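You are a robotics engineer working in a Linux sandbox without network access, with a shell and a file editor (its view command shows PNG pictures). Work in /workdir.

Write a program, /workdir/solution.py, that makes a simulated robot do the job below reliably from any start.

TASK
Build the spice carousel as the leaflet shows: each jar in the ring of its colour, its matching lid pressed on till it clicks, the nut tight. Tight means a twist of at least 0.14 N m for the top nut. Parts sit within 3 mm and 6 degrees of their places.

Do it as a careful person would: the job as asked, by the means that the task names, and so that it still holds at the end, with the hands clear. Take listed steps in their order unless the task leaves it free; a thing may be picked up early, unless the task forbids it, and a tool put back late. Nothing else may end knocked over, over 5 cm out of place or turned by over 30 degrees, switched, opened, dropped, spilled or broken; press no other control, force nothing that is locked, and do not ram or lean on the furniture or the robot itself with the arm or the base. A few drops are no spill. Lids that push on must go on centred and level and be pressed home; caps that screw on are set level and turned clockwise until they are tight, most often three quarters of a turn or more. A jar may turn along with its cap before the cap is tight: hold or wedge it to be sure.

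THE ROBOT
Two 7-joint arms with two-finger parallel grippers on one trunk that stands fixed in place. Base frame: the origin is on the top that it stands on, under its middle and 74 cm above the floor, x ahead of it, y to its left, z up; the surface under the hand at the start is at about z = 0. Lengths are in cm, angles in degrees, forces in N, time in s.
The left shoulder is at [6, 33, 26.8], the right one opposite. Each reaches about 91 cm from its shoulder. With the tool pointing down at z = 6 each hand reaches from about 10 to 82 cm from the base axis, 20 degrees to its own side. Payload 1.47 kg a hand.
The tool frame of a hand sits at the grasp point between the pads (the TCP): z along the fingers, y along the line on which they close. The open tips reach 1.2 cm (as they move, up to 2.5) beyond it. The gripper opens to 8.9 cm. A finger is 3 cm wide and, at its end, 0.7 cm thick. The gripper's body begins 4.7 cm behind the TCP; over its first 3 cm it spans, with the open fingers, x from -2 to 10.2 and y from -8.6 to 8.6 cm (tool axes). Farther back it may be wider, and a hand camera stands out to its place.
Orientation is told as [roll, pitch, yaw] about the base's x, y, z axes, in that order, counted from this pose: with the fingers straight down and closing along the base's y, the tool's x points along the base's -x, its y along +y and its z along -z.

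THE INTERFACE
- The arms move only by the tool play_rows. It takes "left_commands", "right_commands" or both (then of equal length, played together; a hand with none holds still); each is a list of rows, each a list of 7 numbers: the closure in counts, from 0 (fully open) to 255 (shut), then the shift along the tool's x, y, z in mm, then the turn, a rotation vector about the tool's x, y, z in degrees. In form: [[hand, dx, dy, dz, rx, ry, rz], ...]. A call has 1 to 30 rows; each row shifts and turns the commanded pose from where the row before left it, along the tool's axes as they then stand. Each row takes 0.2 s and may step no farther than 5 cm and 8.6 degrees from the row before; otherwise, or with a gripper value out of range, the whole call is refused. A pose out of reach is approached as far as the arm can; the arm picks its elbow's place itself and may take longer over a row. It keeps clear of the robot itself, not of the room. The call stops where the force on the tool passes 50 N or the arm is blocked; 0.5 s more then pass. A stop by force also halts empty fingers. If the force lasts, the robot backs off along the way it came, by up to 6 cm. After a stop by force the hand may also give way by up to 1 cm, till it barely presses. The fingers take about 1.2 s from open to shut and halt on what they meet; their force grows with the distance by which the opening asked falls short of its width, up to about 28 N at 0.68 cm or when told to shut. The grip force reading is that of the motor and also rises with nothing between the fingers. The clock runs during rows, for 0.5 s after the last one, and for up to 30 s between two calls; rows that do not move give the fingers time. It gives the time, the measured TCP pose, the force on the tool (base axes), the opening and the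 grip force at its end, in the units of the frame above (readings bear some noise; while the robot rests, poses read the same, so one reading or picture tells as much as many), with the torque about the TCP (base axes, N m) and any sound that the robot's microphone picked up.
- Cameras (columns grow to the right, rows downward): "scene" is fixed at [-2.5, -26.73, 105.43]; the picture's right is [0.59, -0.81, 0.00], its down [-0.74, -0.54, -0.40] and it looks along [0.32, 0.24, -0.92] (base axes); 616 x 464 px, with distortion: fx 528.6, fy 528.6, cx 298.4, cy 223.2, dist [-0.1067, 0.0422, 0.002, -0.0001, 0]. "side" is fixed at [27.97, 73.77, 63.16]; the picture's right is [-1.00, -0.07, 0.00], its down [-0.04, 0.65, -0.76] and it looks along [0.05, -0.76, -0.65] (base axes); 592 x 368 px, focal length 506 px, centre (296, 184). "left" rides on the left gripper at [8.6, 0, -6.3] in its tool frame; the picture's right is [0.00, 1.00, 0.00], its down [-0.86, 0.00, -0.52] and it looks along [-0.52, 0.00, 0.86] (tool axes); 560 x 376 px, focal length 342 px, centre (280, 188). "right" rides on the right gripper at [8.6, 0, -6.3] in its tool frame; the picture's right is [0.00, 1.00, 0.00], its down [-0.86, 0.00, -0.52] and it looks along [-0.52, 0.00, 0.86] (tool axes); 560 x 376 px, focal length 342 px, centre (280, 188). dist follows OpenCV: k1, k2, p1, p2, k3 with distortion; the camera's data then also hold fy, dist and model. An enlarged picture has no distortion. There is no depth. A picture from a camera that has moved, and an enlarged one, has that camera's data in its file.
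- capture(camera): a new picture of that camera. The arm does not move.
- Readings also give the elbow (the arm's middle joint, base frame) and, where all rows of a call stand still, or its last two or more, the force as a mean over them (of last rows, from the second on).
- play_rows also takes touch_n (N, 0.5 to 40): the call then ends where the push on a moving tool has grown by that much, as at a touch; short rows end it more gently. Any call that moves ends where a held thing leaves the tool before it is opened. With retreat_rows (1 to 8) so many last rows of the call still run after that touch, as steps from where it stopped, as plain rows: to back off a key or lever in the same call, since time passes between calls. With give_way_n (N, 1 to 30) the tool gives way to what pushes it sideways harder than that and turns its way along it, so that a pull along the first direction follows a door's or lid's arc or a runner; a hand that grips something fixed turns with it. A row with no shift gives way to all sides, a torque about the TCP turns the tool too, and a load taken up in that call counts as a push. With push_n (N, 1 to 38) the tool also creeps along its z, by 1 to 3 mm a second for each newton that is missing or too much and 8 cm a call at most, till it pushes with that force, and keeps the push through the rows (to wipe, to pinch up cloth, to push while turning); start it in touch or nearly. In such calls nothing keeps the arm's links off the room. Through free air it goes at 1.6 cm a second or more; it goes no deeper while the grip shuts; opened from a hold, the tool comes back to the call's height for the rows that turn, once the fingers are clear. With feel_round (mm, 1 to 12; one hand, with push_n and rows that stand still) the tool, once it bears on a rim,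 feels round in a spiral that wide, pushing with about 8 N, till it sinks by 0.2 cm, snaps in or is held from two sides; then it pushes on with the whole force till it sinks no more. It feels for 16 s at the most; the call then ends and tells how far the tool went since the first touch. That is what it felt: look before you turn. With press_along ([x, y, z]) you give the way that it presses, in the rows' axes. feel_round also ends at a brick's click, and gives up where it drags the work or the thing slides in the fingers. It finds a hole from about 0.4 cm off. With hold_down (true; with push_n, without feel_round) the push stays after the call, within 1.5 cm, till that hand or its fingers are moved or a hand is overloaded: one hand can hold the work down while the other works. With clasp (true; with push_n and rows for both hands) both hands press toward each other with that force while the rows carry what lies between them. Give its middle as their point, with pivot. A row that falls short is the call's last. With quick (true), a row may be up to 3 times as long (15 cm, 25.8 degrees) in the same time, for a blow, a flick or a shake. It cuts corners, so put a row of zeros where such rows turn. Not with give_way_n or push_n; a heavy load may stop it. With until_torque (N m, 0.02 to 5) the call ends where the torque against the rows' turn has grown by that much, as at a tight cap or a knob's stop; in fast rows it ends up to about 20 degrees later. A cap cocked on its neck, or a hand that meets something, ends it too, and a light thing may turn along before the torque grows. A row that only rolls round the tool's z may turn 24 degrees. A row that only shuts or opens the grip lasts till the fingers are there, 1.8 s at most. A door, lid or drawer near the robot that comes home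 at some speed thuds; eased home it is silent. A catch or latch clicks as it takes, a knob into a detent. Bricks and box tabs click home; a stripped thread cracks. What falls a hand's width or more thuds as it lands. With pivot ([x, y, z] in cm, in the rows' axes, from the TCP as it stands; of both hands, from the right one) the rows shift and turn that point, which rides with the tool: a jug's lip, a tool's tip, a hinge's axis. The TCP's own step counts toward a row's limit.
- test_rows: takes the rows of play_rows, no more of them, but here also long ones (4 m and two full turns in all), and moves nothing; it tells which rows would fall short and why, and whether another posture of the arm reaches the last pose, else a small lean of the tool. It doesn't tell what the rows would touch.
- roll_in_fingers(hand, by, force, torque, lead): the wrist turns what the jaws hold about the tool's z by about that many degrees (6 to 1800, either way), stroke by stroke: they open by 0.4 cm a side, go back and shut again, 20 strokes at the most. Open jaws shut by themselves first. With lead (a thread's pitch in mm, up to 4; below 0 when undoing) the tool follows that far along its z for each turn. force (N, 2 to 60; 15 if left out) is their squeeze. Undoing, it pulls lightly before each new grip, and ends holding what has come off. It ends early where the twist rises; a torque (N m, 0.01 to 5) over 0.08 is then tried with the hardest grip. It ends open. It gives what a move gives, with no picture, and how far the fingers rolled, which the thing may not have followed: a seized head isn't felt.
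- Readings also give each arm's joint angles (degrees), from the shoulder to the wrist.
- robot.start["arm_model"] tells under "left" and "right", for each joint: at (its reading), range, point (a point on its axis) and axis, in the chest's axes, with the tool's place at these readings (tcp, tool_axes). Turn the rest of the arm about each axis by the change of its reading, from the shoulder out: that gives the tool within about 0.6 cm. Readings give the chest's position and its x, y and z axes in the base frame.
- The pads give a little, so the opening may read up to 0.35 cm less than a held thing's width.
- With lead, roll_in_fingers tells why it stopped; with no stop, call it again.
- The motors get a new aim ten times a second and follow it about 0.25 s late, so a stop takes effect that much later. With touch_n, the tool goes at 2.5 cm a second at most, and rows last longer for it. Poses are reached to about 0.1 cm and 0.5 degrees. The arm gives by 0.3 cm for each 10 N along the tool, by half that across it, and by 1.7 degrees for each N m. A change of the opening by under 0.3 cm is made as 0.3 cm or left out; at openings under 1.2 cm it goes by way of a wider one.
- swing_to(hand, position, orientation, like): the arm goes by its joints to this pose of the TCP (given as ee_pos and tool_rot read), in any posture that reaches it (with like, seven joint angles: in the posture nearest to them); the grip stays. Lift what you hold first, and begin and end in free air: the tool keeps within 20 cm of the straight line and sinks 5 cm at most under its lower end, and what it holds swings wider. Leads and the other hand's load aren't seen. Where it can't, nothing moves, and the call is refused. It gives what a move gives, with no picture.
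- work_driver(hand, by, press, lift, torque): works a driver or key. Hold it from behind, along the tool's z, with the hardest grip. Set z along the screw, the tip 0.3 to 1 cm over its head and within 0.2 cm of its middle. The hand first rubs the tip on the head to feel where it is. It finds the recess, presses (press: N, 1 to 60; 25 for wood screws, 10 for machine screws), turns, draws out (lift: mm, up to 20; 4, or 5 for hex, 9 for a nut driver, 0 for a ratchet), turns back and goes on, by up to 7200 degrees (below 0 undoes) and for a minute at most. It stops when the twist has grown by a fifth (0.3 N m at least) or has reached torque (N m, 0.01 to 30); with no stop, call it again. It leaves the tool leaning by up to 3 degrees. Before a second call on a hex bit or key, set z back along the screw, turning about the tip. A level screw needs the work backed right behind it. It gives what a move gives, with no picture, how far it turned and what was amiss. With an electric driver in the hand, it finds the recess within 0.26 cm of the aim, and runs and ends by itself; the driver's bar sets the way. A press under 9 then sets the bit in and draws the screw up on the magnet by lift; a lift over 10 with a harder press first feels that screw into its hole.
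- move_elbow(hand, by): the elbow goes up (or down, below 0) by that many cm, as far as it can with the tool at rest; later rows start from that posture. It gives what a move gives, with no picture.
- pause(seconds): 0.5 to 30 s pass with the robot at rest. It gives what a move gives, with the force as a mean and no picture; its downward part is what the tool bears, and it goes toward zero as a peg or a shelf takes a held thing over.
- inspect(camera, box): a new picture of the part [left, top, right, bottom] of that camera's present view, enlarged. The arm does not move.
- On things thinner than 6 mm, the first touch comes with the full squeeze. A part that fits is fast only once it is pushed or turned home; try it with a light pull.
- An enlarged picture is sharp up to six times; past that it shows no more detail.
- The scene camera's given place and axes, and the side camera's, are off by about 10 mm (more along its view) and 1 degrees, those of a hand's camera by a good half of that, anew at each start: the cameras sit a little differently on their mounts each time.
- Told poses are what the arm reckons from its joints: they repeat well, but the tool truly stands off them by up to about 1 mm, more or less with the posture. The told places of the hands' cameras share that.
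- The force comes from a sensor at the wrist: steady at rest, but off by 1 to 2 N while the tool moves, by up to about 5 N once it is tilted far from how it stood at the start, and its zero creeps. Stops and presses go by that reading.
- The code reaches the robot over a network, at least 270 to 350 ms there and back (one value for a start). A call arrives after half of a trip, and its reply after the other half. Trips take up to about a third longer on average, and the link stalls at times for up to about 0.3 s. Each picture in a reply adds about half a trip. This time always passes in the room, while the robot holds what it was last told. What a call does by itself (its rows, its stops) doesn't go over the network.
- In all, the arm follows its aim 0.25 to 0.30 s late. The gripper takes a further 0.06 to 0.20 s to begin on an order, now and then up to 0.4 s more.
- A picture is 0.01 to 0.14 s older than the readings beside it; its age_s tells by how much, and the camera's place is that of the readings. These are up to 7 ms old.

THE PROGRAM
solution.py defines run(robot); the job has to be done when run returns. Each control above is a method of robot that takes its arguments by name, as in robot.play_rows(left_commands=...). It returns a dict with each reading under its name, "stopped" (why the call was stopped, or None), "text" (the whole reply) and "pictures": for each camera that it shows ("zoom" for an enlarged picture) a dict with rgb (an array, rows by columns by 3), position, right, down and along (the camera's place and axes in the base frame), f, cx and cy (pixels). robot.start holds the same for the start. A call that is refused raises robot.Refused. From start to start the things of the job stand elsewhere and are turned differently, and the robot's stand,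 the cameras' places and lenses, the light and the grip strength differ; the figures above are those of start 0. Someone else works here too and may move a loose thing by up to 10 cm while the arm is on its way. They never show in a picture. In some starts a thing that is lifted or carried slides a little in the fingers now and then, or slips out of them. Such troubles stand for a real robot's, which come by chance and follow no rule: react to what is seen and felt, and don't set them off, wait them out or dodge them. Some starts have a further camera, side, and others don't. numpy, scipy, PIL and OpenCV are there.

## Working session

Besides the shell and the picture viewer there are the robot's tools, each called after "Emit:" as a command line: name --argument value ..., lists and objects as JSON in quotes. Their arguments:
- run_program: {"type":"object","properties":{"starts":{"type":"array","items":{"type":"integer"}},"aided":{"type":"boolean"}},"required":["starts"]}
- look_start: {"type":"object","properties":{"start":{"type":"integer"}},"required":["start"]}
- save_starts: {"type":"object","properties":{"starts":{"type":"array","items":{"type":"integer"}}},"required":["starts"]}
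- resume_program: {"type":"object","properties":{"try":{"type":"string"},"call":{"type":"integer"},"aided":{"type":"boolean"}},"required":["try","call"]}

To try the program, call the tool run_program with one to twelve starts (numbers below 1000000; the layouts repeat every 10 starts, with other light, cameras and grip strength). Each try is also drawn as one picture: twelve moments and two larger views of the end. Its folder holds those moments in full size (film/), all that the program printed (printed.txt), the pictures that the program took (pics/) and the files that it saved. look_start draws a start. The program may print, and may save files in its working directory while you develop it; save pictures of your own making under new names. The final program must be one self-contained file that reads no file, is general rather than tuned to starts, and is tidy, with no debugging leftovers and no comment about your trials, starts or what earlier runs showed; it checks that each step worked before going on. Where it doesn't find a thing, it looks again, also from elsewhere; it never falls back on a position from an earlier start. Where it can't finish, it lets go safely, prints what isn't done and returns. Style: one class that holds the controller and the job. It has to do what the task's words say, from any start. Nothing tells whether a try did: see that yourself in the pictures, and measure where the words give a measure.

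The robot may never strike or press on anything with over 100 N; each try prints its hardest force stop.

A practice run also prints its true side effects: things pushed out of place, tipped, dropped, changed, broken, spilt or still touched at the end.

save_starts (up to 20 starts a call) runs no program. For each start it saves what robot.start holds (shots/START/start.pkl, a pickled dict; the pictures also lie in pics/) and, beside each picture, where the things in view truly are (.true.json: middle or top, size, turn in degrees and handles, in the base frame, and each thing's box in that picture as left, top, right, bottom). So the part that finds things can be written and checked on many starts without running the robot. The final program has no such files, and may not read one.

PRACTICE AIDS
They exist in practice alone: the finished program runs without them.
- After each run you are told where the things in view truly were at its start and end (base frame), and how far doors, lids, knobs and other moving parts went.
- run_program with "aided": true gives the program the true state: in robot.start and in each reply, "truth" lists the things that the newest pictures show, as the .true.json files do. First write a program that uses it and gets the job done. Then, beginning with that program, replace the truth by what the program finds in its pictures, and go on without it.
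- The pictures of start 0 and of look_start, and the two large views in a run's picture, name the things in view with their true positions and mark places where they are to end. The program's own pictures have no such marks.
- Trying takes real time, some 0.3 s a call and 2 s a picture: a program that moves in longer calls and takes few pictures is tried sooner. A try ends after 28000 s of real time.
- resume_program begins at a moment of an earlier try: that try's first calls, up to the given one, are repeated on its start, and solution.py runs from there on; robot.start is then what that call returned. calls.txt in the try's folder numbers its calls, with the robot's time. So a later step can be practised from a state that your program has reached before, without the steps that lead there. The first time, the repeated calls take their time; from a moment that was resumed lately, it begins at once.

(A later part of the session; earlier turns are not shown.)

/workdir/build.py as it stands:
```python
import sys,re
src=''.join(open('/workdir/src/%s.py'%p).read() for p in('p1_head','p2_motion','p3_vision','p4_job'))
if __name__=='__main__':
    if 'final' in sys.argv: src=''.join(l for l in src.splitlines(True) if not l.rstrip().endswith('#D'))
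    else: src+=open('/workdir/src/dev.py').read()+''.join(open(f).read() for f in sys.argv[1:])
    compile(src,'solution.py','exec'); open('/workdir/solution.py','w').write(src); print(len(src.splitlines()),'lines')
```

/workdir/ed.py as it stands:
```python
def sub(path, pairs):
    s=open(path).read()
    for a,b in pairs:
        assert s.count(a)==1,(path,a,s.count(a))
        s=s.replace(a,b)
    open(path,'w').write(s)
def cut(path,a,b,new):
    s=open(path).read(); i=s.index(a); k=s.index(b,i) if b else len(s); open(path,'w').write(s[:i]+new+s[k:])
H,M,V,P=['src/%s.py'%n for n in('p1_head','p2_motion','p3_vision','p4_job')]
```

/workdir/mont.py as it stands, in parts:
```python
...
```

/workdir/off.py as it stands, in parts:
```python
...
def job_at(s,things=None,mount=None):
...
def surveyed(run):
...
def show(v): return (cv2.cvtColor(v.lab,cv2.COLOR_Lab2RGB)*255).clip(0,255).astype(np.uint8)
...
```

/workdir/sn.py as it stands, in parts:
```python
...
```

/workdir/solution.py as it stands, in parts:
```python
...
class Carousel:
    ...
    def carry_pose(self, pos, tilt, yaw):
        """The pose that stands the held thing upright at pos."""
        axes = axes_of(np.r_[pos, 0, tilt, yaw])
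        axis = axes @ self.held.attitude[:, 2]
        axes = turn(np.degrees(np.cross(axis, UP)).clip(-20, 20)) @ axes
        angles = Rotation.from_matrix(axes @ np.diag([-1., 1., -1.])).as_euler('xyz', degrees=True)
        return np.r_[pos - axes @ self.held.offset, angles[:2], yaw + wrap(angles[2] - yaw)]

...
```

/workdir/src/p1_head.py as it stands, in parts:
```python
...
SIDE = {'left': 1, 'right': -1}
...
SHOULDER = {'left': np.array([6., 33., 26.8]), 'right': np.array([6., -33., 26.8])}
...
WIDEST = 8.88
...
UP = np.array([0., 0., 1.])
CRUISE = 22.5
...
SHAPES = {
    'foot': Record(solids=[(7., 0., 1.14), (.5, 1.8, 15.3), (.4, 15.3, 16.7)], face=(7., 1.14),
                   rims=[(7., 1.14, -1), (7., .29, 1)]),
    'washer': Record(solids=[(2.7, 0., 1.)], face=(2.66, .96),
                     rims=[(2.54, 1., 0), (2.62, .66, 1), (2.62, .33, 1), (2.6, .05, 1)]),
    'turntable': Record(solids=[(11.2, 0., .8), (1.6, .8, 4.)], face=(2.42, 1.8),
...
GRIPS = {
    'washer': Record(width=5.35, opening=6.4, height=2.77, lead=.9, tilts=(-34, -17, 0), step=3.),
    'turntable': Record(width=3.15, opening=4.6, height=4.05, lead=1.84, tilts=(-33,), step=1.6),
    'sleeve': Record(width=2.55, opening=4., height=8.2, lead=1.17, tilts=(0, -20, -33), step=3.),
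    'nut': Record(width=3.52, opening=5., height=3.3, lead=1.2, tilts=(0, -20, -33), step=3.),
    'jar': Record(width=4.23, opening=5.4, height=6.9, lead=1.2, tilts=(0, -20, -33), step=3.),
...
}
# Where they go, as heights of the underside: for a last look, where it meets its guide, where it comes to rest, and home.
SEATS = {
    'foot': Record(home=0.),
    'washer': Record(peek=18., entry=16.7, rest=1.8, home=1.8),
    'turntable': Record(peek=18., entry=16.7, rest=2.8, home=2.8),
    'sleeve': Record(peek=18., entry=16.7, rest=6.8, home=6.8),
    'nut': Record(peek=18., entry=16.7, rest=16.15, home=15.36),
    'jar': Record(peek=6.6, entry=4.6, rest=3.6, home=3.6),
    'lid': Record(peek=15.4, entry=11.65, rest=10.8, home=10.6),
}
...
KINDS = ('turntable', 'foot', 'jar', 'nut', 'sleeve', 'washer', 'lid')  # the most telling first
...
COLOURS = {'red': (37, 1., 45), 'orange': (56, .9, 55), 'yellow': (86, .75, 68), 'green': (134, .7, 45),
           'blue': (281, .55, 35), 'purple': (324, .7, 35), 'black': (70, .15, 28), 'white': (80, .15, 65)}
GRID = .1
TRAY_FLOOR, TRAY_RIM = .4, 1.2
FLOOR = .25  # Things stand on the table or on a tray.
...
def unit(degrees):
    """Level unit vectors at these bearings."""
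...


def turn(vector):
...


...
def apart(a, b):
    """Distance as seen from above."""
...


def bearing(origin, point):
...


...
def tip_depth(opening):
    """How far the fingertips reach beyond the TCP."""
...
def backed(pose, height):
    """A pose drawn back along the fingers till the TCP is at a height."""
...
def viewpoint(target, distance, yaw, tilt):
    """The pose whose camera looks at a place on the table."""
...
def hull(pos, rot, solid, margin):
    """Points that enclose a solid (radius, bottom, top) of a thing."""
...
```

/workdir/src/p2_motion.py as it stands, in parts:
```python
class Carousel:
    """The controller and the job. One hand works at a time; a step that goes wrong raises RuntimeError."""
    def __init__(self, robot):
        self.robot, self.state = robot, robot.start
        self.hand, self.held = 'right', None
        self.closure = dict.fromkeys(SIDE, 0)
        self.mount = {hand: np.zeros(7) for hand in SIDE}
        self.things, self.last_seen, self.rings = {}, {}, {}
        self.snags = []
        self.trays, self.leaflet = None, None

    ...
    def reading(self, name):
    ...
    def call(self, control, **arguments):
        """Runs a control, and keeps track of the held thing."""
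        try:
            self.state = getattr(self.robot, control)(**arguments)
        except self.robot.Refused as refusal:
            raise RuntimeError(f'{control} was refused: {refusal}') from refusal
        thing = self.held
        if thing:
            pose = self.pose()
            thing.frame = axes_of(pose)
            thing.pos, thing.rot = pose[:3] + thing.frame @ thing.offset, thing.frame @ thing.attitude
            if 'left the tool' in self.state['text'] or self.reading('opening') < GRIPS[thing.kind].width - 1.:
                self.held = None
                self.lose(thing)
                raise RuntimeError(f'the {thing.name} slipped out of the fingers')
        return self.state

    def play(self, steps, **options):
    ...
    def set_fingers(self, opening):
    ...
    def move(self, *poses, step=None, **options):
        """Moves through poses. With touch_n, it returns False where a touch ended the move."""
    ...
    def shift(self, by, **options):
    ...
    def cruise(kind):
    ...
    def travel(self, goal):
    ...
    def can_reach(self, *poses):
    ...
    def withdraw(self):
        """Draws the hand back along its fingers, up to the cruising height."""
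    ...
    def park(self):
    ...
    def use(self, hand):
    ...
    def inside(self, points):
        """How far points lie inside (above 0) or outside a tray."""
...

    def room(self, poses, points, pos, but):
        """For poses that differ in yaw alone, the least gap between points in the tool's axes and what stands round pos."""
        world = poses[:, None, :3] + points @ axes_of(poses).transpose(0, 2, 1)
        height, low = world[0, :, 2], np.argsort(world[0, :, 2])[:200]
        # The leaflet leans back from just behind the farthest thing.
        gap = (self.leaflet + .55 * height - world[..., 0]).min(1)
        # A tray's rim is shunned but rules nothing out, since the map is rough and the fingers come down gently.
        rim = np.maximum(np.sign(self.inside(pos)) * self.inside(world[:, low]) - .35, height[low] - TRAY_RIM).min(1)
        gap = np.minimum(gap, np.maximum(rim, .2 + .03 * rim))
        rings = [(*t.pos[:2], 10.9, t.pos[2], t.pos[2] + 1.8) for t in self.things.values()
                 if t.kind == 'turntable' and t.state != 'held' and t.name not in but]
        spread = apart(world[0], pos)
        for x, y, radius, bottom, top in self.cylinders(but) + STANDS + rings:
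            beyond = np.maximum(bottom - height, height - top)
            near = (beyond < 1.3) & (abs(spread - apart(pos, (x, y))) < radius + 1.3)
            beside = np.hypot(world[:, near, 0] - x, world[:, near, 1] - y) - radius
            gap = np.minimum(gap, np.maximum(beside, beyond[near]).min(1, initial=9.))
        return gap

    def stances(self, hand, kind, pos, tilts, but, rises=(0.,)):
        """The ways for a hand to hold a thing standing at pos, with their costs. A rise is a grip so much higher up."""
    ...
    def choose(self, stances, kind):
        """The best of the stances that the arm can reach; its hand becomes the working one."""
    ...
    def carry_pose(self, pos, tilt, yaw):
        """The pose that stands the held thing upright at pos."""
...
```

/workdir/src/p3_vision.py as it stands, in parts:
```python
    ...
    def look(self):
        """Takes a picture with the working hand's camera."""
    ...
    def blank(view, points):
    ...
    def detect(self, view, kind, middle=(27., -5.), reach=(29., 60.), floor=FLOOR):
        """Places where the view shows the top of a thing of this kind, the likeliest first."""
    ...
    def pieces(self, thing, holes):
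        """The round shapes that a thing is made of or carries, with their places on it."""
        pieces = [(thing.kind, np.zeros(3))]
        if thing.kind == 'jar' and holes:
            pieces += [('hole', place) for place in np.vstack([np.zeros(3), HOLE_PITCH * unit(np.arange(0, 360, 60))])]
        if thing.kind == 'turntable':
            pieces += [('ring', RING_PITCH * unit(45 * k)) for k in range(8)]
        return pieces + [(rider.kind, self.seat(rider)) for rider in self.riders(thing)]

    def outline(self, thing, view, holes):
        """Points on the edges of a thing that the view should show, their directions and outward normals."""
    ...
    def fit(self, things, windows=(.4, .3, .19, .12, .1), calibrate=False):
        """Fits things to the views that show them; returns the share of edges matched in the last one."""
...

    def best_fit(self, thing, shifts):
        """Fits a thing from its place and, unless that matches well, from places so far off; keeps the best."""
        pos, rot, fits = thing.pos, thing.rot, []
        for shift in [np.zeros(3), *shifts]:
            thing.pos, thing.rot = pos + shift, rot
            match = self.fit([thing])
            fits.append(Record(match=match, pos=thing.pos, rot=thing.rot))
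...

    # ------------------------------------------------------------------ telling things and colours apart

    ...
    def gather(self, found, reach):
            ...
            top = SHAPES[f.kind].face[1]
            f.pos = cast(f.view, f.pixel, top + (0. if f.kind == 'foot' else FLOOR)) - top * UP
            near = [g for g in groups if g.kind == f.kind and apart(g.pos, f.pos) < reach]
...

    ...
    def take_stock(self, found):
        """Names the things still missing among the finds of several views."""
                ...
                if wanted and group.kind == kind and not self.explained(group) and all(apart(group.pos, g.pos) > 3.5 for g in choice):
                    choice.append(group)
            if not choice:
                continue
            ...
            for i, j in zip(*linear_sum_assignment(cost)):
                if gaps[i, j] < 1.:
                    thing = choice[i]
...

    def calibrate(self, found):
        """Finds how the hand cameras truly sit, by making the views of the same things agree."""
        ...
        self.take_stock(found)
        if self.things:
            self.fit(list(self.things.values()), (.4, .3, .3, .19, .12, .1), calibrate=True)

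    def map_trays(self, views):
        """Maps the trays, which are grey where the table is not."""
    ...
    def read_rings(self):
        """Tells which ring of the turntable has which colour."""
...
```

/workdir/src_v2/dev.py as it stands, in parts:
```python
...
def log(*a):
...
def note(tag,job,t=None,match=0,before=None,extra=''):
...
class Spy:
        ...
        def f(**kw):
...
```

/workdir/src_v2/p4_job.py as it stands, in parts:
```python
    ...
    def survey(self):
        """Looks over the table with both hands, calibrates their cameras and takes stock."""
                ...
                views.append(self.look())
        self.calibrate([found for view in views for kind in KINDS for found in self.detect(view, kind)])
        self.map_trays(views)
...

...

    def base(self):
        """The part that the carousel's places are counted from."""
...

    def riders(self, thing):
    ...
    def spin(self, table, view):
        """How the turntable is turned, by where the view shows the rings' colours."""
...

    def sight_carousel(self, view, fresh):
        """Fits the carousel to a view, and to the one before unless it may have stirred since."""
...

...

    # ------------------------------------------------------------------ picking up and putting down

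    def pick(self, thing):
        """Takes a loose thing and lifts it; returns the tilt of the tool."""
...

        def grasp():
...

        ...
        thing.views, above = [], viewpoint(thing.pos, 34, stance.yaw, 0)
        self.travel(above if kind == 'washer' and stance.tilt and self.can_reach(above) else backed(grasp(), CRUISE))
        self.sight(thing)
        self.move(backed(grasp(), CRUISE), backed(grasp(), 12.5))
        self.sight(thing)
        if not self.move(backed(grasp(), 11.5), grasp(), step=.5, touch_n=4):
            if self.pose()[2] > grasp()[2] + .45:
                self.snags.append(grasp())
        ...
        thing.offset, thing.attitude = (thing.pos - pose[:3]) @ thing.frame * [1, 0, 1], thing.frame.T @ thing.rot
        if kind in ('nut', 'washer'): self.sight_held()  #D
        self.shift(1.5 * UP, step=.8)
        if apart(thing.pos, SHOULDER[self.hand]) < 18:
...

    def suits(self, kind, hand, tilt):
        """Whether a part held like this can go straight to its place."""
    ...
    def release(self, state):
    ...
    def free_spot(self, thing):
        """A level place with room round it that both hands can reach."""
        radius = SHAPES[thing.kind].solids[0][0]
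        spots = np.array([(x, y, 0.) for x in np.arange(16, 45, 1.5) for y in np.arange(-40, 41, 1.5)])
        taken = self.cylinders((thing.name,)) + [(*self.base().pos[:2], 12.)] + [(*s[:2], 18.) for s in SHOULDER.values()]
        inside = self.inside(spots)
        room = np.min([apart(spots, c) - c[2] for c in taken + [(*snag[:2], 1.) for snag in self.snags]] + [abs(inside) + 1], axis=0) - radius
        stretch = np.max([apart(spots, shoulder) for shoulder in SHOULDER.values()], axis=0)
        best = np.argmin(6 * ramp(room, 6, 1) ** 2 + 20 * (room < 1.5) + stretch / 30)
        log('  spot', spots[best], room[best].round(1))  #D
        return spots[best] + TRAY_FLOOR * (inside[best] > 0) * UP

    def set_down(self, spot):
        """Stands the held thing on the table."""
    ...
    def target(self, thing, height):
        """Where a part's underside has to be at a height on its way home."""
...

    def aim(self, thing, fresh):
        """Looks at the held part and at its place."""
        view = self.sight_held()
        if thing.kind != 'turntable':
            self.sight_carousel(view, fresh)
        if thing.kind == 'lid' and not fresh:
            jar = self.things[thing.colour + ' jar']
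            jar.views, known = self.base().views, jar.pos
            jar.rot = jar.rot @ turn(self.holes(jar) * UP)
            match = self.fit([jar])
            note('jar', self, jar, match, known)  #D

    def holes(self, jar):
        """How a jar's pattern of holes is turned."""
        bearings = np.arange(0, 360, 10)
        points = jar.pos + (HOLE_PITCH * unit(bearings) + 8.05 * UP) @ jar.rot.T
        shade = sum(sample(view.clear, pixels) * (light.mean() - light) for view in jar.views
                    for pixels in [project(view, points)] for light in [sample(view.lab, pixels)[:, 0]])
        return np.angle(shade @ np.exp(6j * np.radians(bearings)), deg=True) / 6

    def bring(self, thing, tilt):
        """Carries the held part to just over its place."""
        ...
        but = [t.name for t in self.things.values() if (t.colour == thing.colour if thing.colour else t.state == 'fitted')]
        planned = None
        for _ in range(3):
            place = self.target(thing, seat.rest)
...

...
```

```bash
cd /workdir; cat > e2.py <<'EOF'
from ed import *
sub(H,[("""# Where they go, as heights of the underside: for a last look, where it meets its guide, where it comes to rest, and home.
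""","""# Where they go, as heights of the underside: for a last look, where it meets its guide, where it comes to rest, and home.
# A part that stops within play of its rest is in.
"""),
("rest=1.8, home=1.8)","rest=1.8, home=1.8, play=.5)"),("rest=2.8, home=2.8)","rest=2.8, home=2.8, play=.5)"),
("rest=6.8, home=6.8)","rest=6.8, home=6.8, play=.5)"),("rest=16.15, home=15.36)","rest=16.15, home=15.36, play=.3)"),
("rest=3.6, home=3.6)","rest=3.6, home=3.6, play=.5)"),("rest=10.8, home=10.6)","rest=10.8, home=10.6, play=.4)"),
("""GRID = .1
""","""ORDER = ['washer', 'turntable', 'sleeve', 'nut'] + [f'{colour} {kind}' for kind in ('jar', 'lid') for colour in COLOURS]
GRID = .1
"""),
])
sub(M,[("""        self.snags = []
""","""        self.snags, self.clicked = [], False
"""),
('''        """Runs a control, and keeps track of the held thing."""''','''        """Runs a control, listens for a click and keeps track of the held thing."""'''),
("""        thing = self.held
        if thing:
            pose = self.pose()""","""        self.clicked |= 'heard: snap' in self.state['text']
        thing = self.held
        if thing:
            pose = self.pose()"""),
("""    def room(self, poses""","""    def floor(self, pos):
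        return FLOOR if self.trays is None else TRAY_FLOOR * (self.inside(pos) > 0)

    def room(self, poses"""),
])
cut(V,"    def best_fit(","    # ------------------------------------------------------------------ telling",'''    def best_fit(self, thing, starts):
        """Fits a thing from its pose and, unless that matches well, from others (pos, rot); keeps the best."""
        known, fits = thing.pos, []
        for thing.pos, thing.rot in [(thing.pos, thing.rot), *starts]:
            match = self.fit([thing])
            fits.append(Record(match=match, pos=thing.pos, rot=thing.rot))
            if match > .92:
                break
        best = max(fits, key=lambda fit: fit.match - .1 * np.linalg.norm(fit.pos - known))
        thing.pos, thing.rot = best.pos, best.rot
        return best.match

    def shows(self, view, thing):
        """Whether a view shows a thing where it is thought to be; None if too little of it would show."""
        probe = Record(**{**vars(thing), 'views': [view]})
        if len(self.outline(probe, view, holes=False)[0]) < 30:
            return None
        return bool(self.fit([probe]) > .35 and apart(probe.pos, thing.pos) < (.5 if thing.state == 'fitted' else 1.))

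''')
sub(V,[("top + (0. if f.kind == 'foot' else FLOOR)) - top * UP","top + (0. if f.kind == 'foot' else self.floor(f.pos))) - top * UP"),
("""                    choice.append(group)
""","""                    self.fit([group])
                    choice.append(group)
"""),
("if gaps[i, j] < 1.:","if gaps[i, j] < (1.4 if kind == 'jar' else 1.):"),
("""        if self.things:
            self.fit(list(self.things.values()), (.4, .3, .3, .19, .12, .1), calibrate=True)
""","""        if not self.things:
            raise RuntimeError('no parts are to be seen')
        self.fit(list(self.things.values()), (.4, .3, .3, .19, .12, .1), calibrate=True)
"""),
])
cut(P,"        self.calibrate([found for view","    def base(self)",'''        found = [found for view in views for kind in KINDS for found in self.detect(view, kind)]
        self.calibrate(found)
        self.things = {}
        self.take_stock(found)
        self.leaflet = max([45.] + [t.pos[0] + SHAPES[t.kind].solids[0][0] + .5 for t in self.things.values()])
        self.map_trays(views)
        for thing in self.things.values():
            thing.pos[2] = self.floor(thing.pos)
        self.fit(list(self.things.values()), (.19, .12, .1), calibrate=True)
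        note('survey', self)  #D

    def lose(self, thing):
        self.last_seen[thing.name] = self.things.pop(thing.name).pos

    def views_of(self, place, turns=(140, 220)):
        """Views of a place from several sides, with the nearer hand unless the working one holds something."""
        if not self.held:
            self.use(min(SIDE, key=lambda hand: abs(apart(place, SHOULDER[hand]) - 30) - 8 * (hand == self.hand)))
            self.set_fingers(WIDEST)
        arounds = list(range(60, 280, 40))
        for wanted in turns:
            for around in sorted(arounds, key=lambda a: abs(a - wanted)):
                arounds.remove(around)
                pose = viewpoint(place, 37, bearing(SHOULDER[self.hand], place) + SIDE[self.hand] * around, 10)
                if apart(pose, SHOULDER[self.hand]) > 20 and self.can_reach(pose):
                    self.travel(pose)
                    yield self.without_held(self.look())
                    break

    def find(self, name):
        """The thing of this name. If it isn't known, looks round where it was and then all over the table."""
        if name in self.things:
            return self.things[name]
        near, found = self.last_seen.get(name, np.array([30., 0., 0.])), []
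        places = sorted((np.array([x, y, 0.]) for x in (15, 30, 44) for y in range(-45, 46, 18)), key=lambda p: apart(p, near))
        for place in [near] + places:
            found += [f for view in self.views_of(place) for f in self.detect(view, name.split()[-1])]
            self.take_stock(found)
            if name in self.things:
                note('found', self, self.things[name])  #D
                return self.things[name]
        raise LookupError(f'the {name} is nowhere to be seen')

    def sight(self, thing):
        """Checks from close by that a loose thing and its neighbours are where they were, and refines its place."""
        view, known = self.look(), thing.pos
        finds = self.detect(view, thing.kind, known, (1.5, 1.5), known[2])
        thing.views = thing.views[-1:] + [view]
        match = self.best_fit(thing, [(found.pos, thing.rot) for found in finds])
        note('sight', self, thing, match, known, [round(float(f.score), 2) for f in finds])  #D
        gone = [t for t in self.things.values() if t.state == 'loose' and t is not thing and t.kind != 'foot'
                and apart(t.pos, known) < 16 and view.pose[2] > 20 and self.shows(view, t) is False]
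        if match < (.45 if finds else .65) or apart(thing.pos, known) > 1.:
            gone.append(thing)
        for other in gone:
            self.lose(other)
        if gone:
            raise RuntimeError(f'the {gone[-1].name} is not where it was')
        if apart(thing.pos, known) > .5:
            raise RuntimeError(f'the {thing.name} has been moved')

''')
cut(P,"    def sight_carousel(","    # ------------------------------------------------------------------ picking",'''    def sight_carousel(self, view, fresh, place=None):
        """Fits the carousel to a view, and to the ones before unless it may have stirred; tells whether it is there."""
        base = self.base()
        before = dict(vars(base))
        base.views = ([] if fresh else base.views[-3:]) + [view]
        if fresh:
            base.pos = np.r_[(base.pos if place is None else place)[:2], SEATS[base.kind].home]
            base.rot = turn(self.spin(base, view) * UP) if base.kind == 'turntable' else np.eye(3)
        match = self.fit([base])
        note('carousel', self, base, match, before['pos'])  #D
        if match < .35:
            vars(base).update(before)
            return False
        for rider in self.riders(base):
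            rider.pos, rider.rot = base.pos + base.rot @ self.seat(rider), base.rot
        return True

    def find_carousel(self):
        """Measures where the carousel stands from two sides, wherever it has got to; returns the last view."""
        base, seen = self.base(), False
        for view in self.views_of(base.pos, (140, 220, 100, 260, 180)):
            if seen and self.sight_carousel(view, fresh=False):
                return view
            finds = self.detect(view, base.kind, base.pos, (13, 13), SEATS[base.kind].home)
            seen = any(self.sight_carousel(view, True, place) for place in [found.pos for found in finds[:2]] + [base.pos])
        raise RuntimeError('the carousel is not to be seen')

    def without_held(self, view):
        for solid in SHAPES[self.held.kind].solids if self.held else ():
            self.blank(view, hull(self.held.pos, self.held.rot, solid, .12))
        return view

    def sight_held(self):
        """Measures how the held thing sits in the fingers, where it may have slid or swung; returns the view."""
        thing, view = self.held, self.look()
        before = thing.offset, thing.attitude  #D
        thing.views, pos, rot = [view], thing.pos, thing.rot
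        pads = view.pose[:3] + GRIPS[thing.kind].lead * thing.frame[:, 2]
        slides = [z * UP + x * unit(view.pose[5]) for x in (0, .5, -.5) for z in (0, -.35, .35, -.7, -1.1, -1.5, -2., -2.5)]
        thing.match = self.best_fit(thing, [(pos + slide, rot) for slide in slides[1:]])
        if thing.match < .62:
            swings = [turn(angle * thing.frame[:, 1]) for angle in (12, -12, 25, -25)]
            thing.match = self.best_fit(thing, [(pads + swing @ (pos - pads) + slide, swing @ rot) for swing in swings for slide in slides])
        if thing.match < .45:
            thing.pos, thing.rot = pos, rot
        thing.offset, thing.attitude = (thing.pos - view.pose[:3]) @ thing.frame, thing.frame.T @ thing.rot
        note('held', self, thing, thing.match, before)  #D
        return self.without_held(view)

''')
sub(P,[("""        self.travel(above if kind == 'washer' and stance.tilt and self.can_reach(above) else backed(grasp(), CRUISE))
        self.sight(thing)
        self.move(backed(grasp(), CRUISE), backed(grasp(), 12.5))
        self.sight(thing)
        if not self.move(backed(grasp(), 11.5), grasp(), step=.5, touch_n=4):
""","""        low = min(thing.pos[2] + 11.3, grasp()[2] + 9.)
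        high = max(CRUISE, low + 5)
        self.travel(above if kind == 'washer' and stance.tilt and self.can_reach(above) else backed(grasp(), high))
        self.sight(thing)
        self.move(backed(grasp(), high), backed(grasp(), low + 1))
        self.sight(thing)
        if not self.move(backed(grasp(), low), grasp(), step=.5, touch_n=4):
"""),
("""        if kind in ('nut', 'washer'): self.sight_held()  #D
""",""),
("""        radius = SHAPES[thing.kind].solids[0][0]
        spots""","""        if thing.kind == 'turntable':
            return self.last_seen[thing.name]
        radius = SHAPES[thing.kind].solids[0][0]
        spots"""),
("""        inside = self.inside(spots)
        room = np.min([apart(spots, c) - c[2] for c in taken + [(*snag[:2], 1.) for snag in self.snags]] + [abs(inside) + 1], axis=0) - radius
""","""        taken += [(*snag[:2], 1.) for snag in self.snags]
        room = np.min([apart(spots, c) - c[2] for c in taken] + [abs(self.inside(spots)) + 1], axis=0) - radius
"""),
("spots[best] + TRAY_FLOOR * (inside[best] > 0) * UP","spots[best] + self.floor(spots[best]) * UP"),
])
cut(P,"    def aim(self","    def holes(",'''    def aim(self, thing, fresh):
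        """Looks at the held part and at its place; tells whether that is where it was."""
        view = self.sight_held()
        if thing.match < .45 or thing.attitude[2, 2] > -.55:
            raise RuntimeError(f'the {thing.name} has shifted in the fingers')
        if thing.kind != 'turntable' and not self.sight_carousel(view, fresh):
            return False
        if thing.kind == 'lid' and not fresh:
            jar = self.things[thing.colour + ' jar']
            jar.views, known = self.base().views, jar.pos
            jar.rot = jar.rot @ turn(self.holes(jar) * UP)
            match = self.fit([jar])
            note('jar', self, jar, match, known)  #D
            if match < .3 or apart(jar.pos, known) > .8:
                self.lose(jar)
                raise RuntimeError(f'the {jar.name} is out of its ring')
        return True

''')
cut(P,"        planned = None\n        for _ in range(3):",None,'''        for _ in range(4):
            planned = self.target(thing, seat.rest)
            yaw = self.choose(self.stances(self.hand, kind, planned, (tilt,), but), kind).yaw
            log('BRING', thing.name, tilt, round(yaw), planned.round(2))  #D
            self.travel(self.carry_pose(self.target(thing, self.cruise(kind) - GRIPS[kind].height), tilt, yaw))
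            if not self.aim(thing, fresh=True):
                self.find_carousel()
            elif apart(self.target(thing, seat.rest), planned) < .5:
                self.guarded(self.carry_pose(self.target(thing, seat.peek), tilt, yaw))
                if self.aim(thing, fresh=False):
                    pose = self.carry_pose(self.target(thing, seat.entry + .5), tilt, yaw)
                    self.guarded(pose)
                    self.move(pose)
                    return
        raise RuntimeError(f'the place of the {thing.name} could not be made out')

    def guarded(self, pose):
        if not self.move(pose, step=.5, touch_n=5):
            raise RuntimeError(f'the {self.held.name} met something on its way down')

    def lower(self, thing):
        """Lowers the held part till it rests. Where it catches, it feels for the way in."""
        seat, hanging, push = SEATS[thing.kind], self.reading('ft_force')[2], 4
        self.clicked = False
        for _ in range(8):
            entering = thing.pos[2] > seat.entry - 1.5
            depth = min(thing.pos[2] - seat.rest + 1.2, 3.3 if entering else 20.)
            touched = not self.shift(-depth * UP, step=.15 if entering else .5, touch_n=push) or self.reading('ft_force')[2] > hanging + 3
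            log('  lower', touched, thing.pos.round(2), (self.reading('ft_force') - hanging * UP).round(1))  #D
            if touched and thing.pos[2] > seat.rest + seat.play and thing.colour:
                self.sight_held()
            if thing.pos[2] < seat.rest - .8:
                break
            if touched and thing.pos[2] < seat.rest + seat.play:
                return
            if touched and thing.pos[2] < seat.entry - 2.5:
                push += 3
            elif touched:
                caught = thing.pos[2]
                self.play(np.zeros((3, 6)), push_n=8, feel_round=5, press_along=(-UP @ thing.frame).tolist())
                log('  feel', thing.pos.round(2))  #D
                if self.clicked and thing.kind == 'lid':
                    return
                if thing.pos[2] > caught - .2:
                    break
        raise RuntimeError(f'the {thing.name} would not go into its place')

    def roll(self, by, **options):
        reply = self.call('roll_in_fingers', hand=self.hand, by=by, force=20, lead=np.copysign(1.25, by), **options)
        return max(abs(reply['fingers rolled']), 90)

    def tighten(self, nut):
        """Screws the nut down from the top of the thread, some six turns. If it jams or never bites, it comes off again."""
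        self.held, turned, tight = None, 0., False
        while turned < 3300 and not tight:
            turned += self.roll(720, torque=.2)
            tight = 'torque asked for' in self.state['text']
        log('  nut', turned, self.pose().round(2))  #D
        if tight and turned > 1500:
            nut.state, nut.frame, nut.views = 'fitted', np.eye(3), []
            self.set_fingers(GRIPS['nut'].opening)
            return
        while turned > -720:
            turned -= self.roll(-720)
            if self.reading('opening') < GRIPS['nut'].width + .2:
                break
        self.held = nut
        self.set_fingers(0.)
        raise RuntimeError('the nut did not run down its thread')

    def press(self, lid):
        """Presses the lid on till it clicks: first as it is held, then harder with the shut fingertips."""
        if not self.clicked:
            self.play(np.zeros((10, 6)), push_n=28)
            log('  press', 28, self.clicked, lid.pos.round(2), self.reading('ft_force'))  #D
        self.release('loose')
        lid.pos = self.target(lid, SEATS['lid'].rest)
        if not self.clicked:
            above = np.r_[lid.pos + (SHAPES['lid'].solids[0][2] + tip_depth(0.) + .8) * UP, 0, 0, self.pose()[5]]
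            self.move(above)
            self.set_fingers(0.)
            self.shift(-1.6 * UP, step=.15, touch_n=3)
            for force in (30, 38):
                if not self.clicked:
                    self.play(np.zeros((10, 6)), push_n=force)
                    log('  press', force, self.clicked, self.pose()[:3].round(2), self.reading('ft_force'))  #D
            if not self.clicked:
                self.shift(-1.8 * UP, step=.1, touch_n=40)
                log('  press', 45, self.clicked, self.pose()[:3].round(2), self.reading('ft_force'))  #D
            self.move(above, step=1.)
            self.set_fingers(GRIPS['lid'].opening)
        if not self.clicked:
            raise RuntimeError(f'the {lid.name} did not click')
        lid.state = 'fitted'

    def check(self, thing):
        """Makes sure by sight that a part sits in its place."""
        view = self.look()
        if thing.kind == 'washer' or not (self.sight_carousel(view, fresh=True) and self.shows(view, thing)):
            if self.shows(self.find_carousel(), thing) is False:
                self.lose(thing)
                raise RuntimeError(f'the {thing.name} is not in its place')

    def install(self, thing):
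        """Fetches a part and fits it, or stands it where a hand can take it better."""
        tilt = self.pick(thing)
        if not self.suits(thing.kind, self.hand, tilt):
            self.set_down(self.free_spot(thing))
            return
        self.bring(thing, tilt)
        self.lower(thing)
        if thing.kind == 'nut':
            self.tighten(thing)
        elif thing.kind == 'lid':
            self.press(thing)
        else:
            self.release('fitted')
        self.things['foot'].state = 'fitted'
        self.move(backed(self.pose(), max(CRUISE, self.pose()[2] + 4)))
        self.check(thing)

    def in_the_way(self):
        """What stands where the turntable is to go."""
        return [t for t in self.things.values() if t.state == 'loose' and t.kind not in ('turntable', 'foot')
                and apart(t.pos, self.base().pos) < 11.5 + SHAPES[t.kind].solids[0][0]]

    def recover(self):
        """Brings the hand clear and empty after a step went wrong."""
        for _ in range(4):
            try:
                if self.held:
                    self.shift(max(self.cruise(self.held.kind) - self.pose()[2], 0) * UP, step=1.)
                    self.set_down(self.free_spot(self.held))
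                self.withdraw()
                return
            except RuntimeError as trouble:
                print(f'Not clear yet, as {trouble}.')
                log('TROUBLE2', trouble)  #D

    def fitted(self, name):
        return name in self.things and self.things[name].state == 'fitted'

    def next_part(self, tries):
        """The first part that is missing and still worth a try. Without a jar, the other jars and lids can go on."""
        for name in ORDER:
            if not self.fitted(name) and (not name.endswith('lid') or self.fitted(name[:-3] + 'jar')):
                if tries[name] > 0:
                    return name
                if name in SHAPES:
                    break
        return None

    def assemble(self):
        """Fits one part after the other, and tries again where a step goes wrong."""
        tries = dict.fromkeys(ORDER, 8)
        while name := self.next_part(tries):
            lost = [other for other in ORDER if other not in self.things and tries[other] > 0]
            try:
                if lost:
                    name = lost[0]
                    self.find(name)
                elif name == 'turntable' and self.in_the_way():
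                    thing = self.in_the_way()[0]
                    self.pick(thing)
                    self.set_down(self.free_spot(thing))
                else:
                    self.install(self.things[name])
                    tries[name] -= 1
            except LookupError as trouble:
                print(f'Leaving it out, as {trouble}.')
                tries[name] = 0
            except RuntimeError as trouble:
                print(f'Trying again, as {trouble}.')
                log('TROUBLE', trouble)  #D
                tries[name] -= 1
                self.recover()
                if name == 'turntable' and not self.held:
                    self.find_carousel()

    def finish(self):
        """Lets go of what is held and takes the hand out of the way."""
        self.recover()
        try:
            if self.held:
                self.shift(-25 * UP, step=.5, touch_n=4)
                self.release('loose')
                self.withdraw()
            self.park()
        except RuntimeError as trouble:
            print(f'The hand stays where it is, as {trouble}.')

    def run(self):
        try:
            self.survey()
            self.find('foot')
            self.find('turntable')
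            self.read_rings()
            self.assemble()
        except (RuntimeError, LookupError) as trouble:
            print(f'Giving up, as {trouble}.')
        self.finish()
        missing = [name for name in ORDER if not self.fitted(name)]
        print(f'Not done: {", ".join(missing)}.' if missing else 'The carousel is built.')


def run(robot):
    Carousel(robot).run()
''')
EOF
python3 e2.py && python3 build.py; grep -h -o "heard: [a-z ,]*" runs/017_start2*/moves.txt | sort | uniq -c; grep -h "snap" runs/017_start20/moves.txt | head -2 | cut -c200-
```

```text
1271 lines
     64 heard: snap
```

```bash
cd /workdir; cat > e3.py <<'EOF'
from ed import *
sub(M,[("'heard: snap' in self.state","'snap' in self.state"),
("""        axes = turn(np.degrees(np.cross(axis, UP)).clip(-20, 20)) @ axes
""","""        lean = min(np.degrees(np.arccos(axis[2].clip(-1, 1))), 35.)
        axes = turn(lean * unit(bearing(np.zeros(3), axis) - 90)) @ axes
""")])
sub(P,[("if thing.match < .45 or thing.attitude[2, 2] > -.55:","if thing.match < .45 or not fresh and thing.rot[2, 2] < .985:"),
("""                if self.held:
                    self.shift(max(self.cruise(self.held.kind) - self.pose()[2], 0) * UP, step=1.)
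                    self.set_down(self.free_spot(self.held))
""","""                if self.held and self.held.pos[2] < 17 and apart(self.held.pos, self.base().pos) < 3:
                    self.shift(.4 * UP)
                    if not self.shift((18 - self.held.pos[2]) * UP, step=.5, touch_n=7):
                        self.release('loose')
                if self.held:
                    self.set_down(self.free_spot(self.held))
"""),
("dict.fromkeys(ORDER, 8)","dict.fromkeys(ORDER, 14)"),
("""            try:
                if lost:
                    name = lost[0]
                    self.find(name)
""","""            name = lost[0] if lost else name
            tries[name] -= 1
            try:
                if lost:
                    self.find(name)
"""),
("""                    self.install(self.things[name])
                    tries[name] -= 1
""","""                    self.install(self.things[name])
"""),
("""                tries[name] -= 1
                self.recover()
""","""                self.recover()
"""),
])
EOF
python3 e3.py; python3 build.py; cat t10.py; python3 -m pyflakes solution.py 2>/dev/null | head
```

```text
1274 lines
from off import *
for run in ('016_start0','016_start2','016_start13'):
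    j,S=surveyed(run); j.map_trays(j.overviews); j.leaflet=max([45.] + [t.pos[0] + SHAPES[t.kind].solids[0][0] + .5 for t in j.things.values()])
    print(run); t0=time.time()
    for t in list(j.things.values()):
        if t.kind=='foot': continue
        st=[s for h in SIDE for s in j.stances(h,t.kind,t.pos,GRIPS[t.kind].tilts,(t.name,),(0,.35,.7) if t.kind=='lid' else (0,))]
        for s in st: s.cost+=4*(not j.suits(t.kind,s.hand,s.tilt))
        b=min(st,key=lambda s:s.cost) if st else None
        print('  ',t.name,t.pos.round(1),len(st),b and (b.hand,b.tilt,round(b.yaw),b.rise,round(float(b.cost),1)),j.free_spot(t) if t.kind=='washer' else '')
    print(time.time()-t0)
```

```bash
cd /workdir; cat > t10.py <<'EOF'
from off import *
for k in (20,22,23,24,25,26,27,28):
    j,S=surveyed('017_start%d'%k); j.leaflet=max([45.] + [t.pos[0] + SHAPES[t.kind].solids[0][0] + .5 for t in j.things.values()]); j.map_trays(j.overviews)
    last=job_at(list(S.values())[-1]); last.trays,last.leaflet=j.trays,j.leaflet
    for h in (7.8,6.9):
        GRIPS['jar'].height=h; a=[];b=[]
        for t in j.things.values():
            if t.kind=='jar':
                st=[s for hd in SIDE for s in j.stances(hd,t.kind,t.pos,(0,),(t.name,))]; a.append(min([s.cost for s in st],default=99))
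        for t in last.things.values():
            if t.kind=='jar':
                last.hand='left'; st=last.stances('left','jar',t.pos,(0,),[t.name]+[n for n in last.things if 'lid' in n]); b.append(min([s.cost for s in st],default=99))
        print(k,h,np.round(a,1),np.round(b,1))
EOF
python3 t10.py
```

```text
20 7.8 [ 0.6  0.   0.6  0.6  0.4 99.   0.6  0.6] [2.2 1.  2.5 1.5 1.  3.  1.2 3.1]
20 6.9 [ 0.6  0.   0.6  0.6  0.4 99.   0.6  0.6] [2.2 1.  2.5 1.5 1.  3.  1.2 3.1]
22 7.8 [0.6 0.6 0.6 0.6 0.6 0.  0.6 0.6] [0.8 2.3 1.  2.  2.9 2.7 1.  1.6]
22 6.9 [0.6 0.6 0.6 0.6 0.6 0.  0.6 0.6] [0.8 2.3 1.  2.  2.9 2.7 1.  1.6]
23 7.8 [0.6 0.6 0.6 0.6 1.4 0.6 0.6 0.6] [0.8 1.1 1.2 0.6 0.7 0.5 1.4 0.5]
23 6.9 [0.6 0.6 0.6 0.6 1.4 0.6 0.6 0.6] [0.8 1.1 1.2 0.6 0.7 0.5 1.4 0.5]
24 7.8 [0.6 0.  0.6 0.6 1.  2.  0.6 0.6] [3.1 2.8 1.7 1.3 1.1 3.7 1.7 3.7]
24 6.9 [0.6 0.  0.6 0.6 1.  2.  0.6 0.6] [3.1 2.8 1.7 1.3 1.1 3.7 1.7 3.7]
25 7.8 [0.6 0.6 0.6 1.3 0.6 0.6 0.6 0.6] [1.8 1.7 0.7 0.6 1.2 0.8 2.3 2.3]
25 6.9 [0.6 0.6 0.6 1.3 0.6 0.6 0.6 0.6] [1.8 1.7 0.7 0.6 1.2 0.8 2.3 2.3]
26 7.8 [0.  0.6 0.6 0.  0.6 0.6 0.6 0.6] [3.2 2.4 3.3 1.9 1.1 1.4 3.7 1.3]
26 6.9 [0.  0.6 0.6 0.  0.6 0.6 0.6 0.6] [3.2 2.4 3.3 1.9 1.1 1.4 3.7 1.3]
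27 7.8 [0.6 0.6 0.8 0.6 0.5 0.5 0.6 0.6] [2.  1.3 0.7 1.6 0.6 1.  2.2 2.3]
27 6.9 [0.6 0.6 0.8 0.6 0.5 0.5 0.6 0.6] [2.  1.3 0.7 1.6 0.6 1.  2.2 2.3]
28 7.8 [0.6 0.6 0.6 0.  0.6 0.6 0.6 0.6] [2.3 3.1 2.5 3.1 1.2 1.6 0.9 1.1]
28 6.9 [0.6 0.6 0.6 0.  0.6 0.6 0.6 0.6] [2.3 3.1 2.5 3.1 1.2 1.6 0.9 1.1]
```

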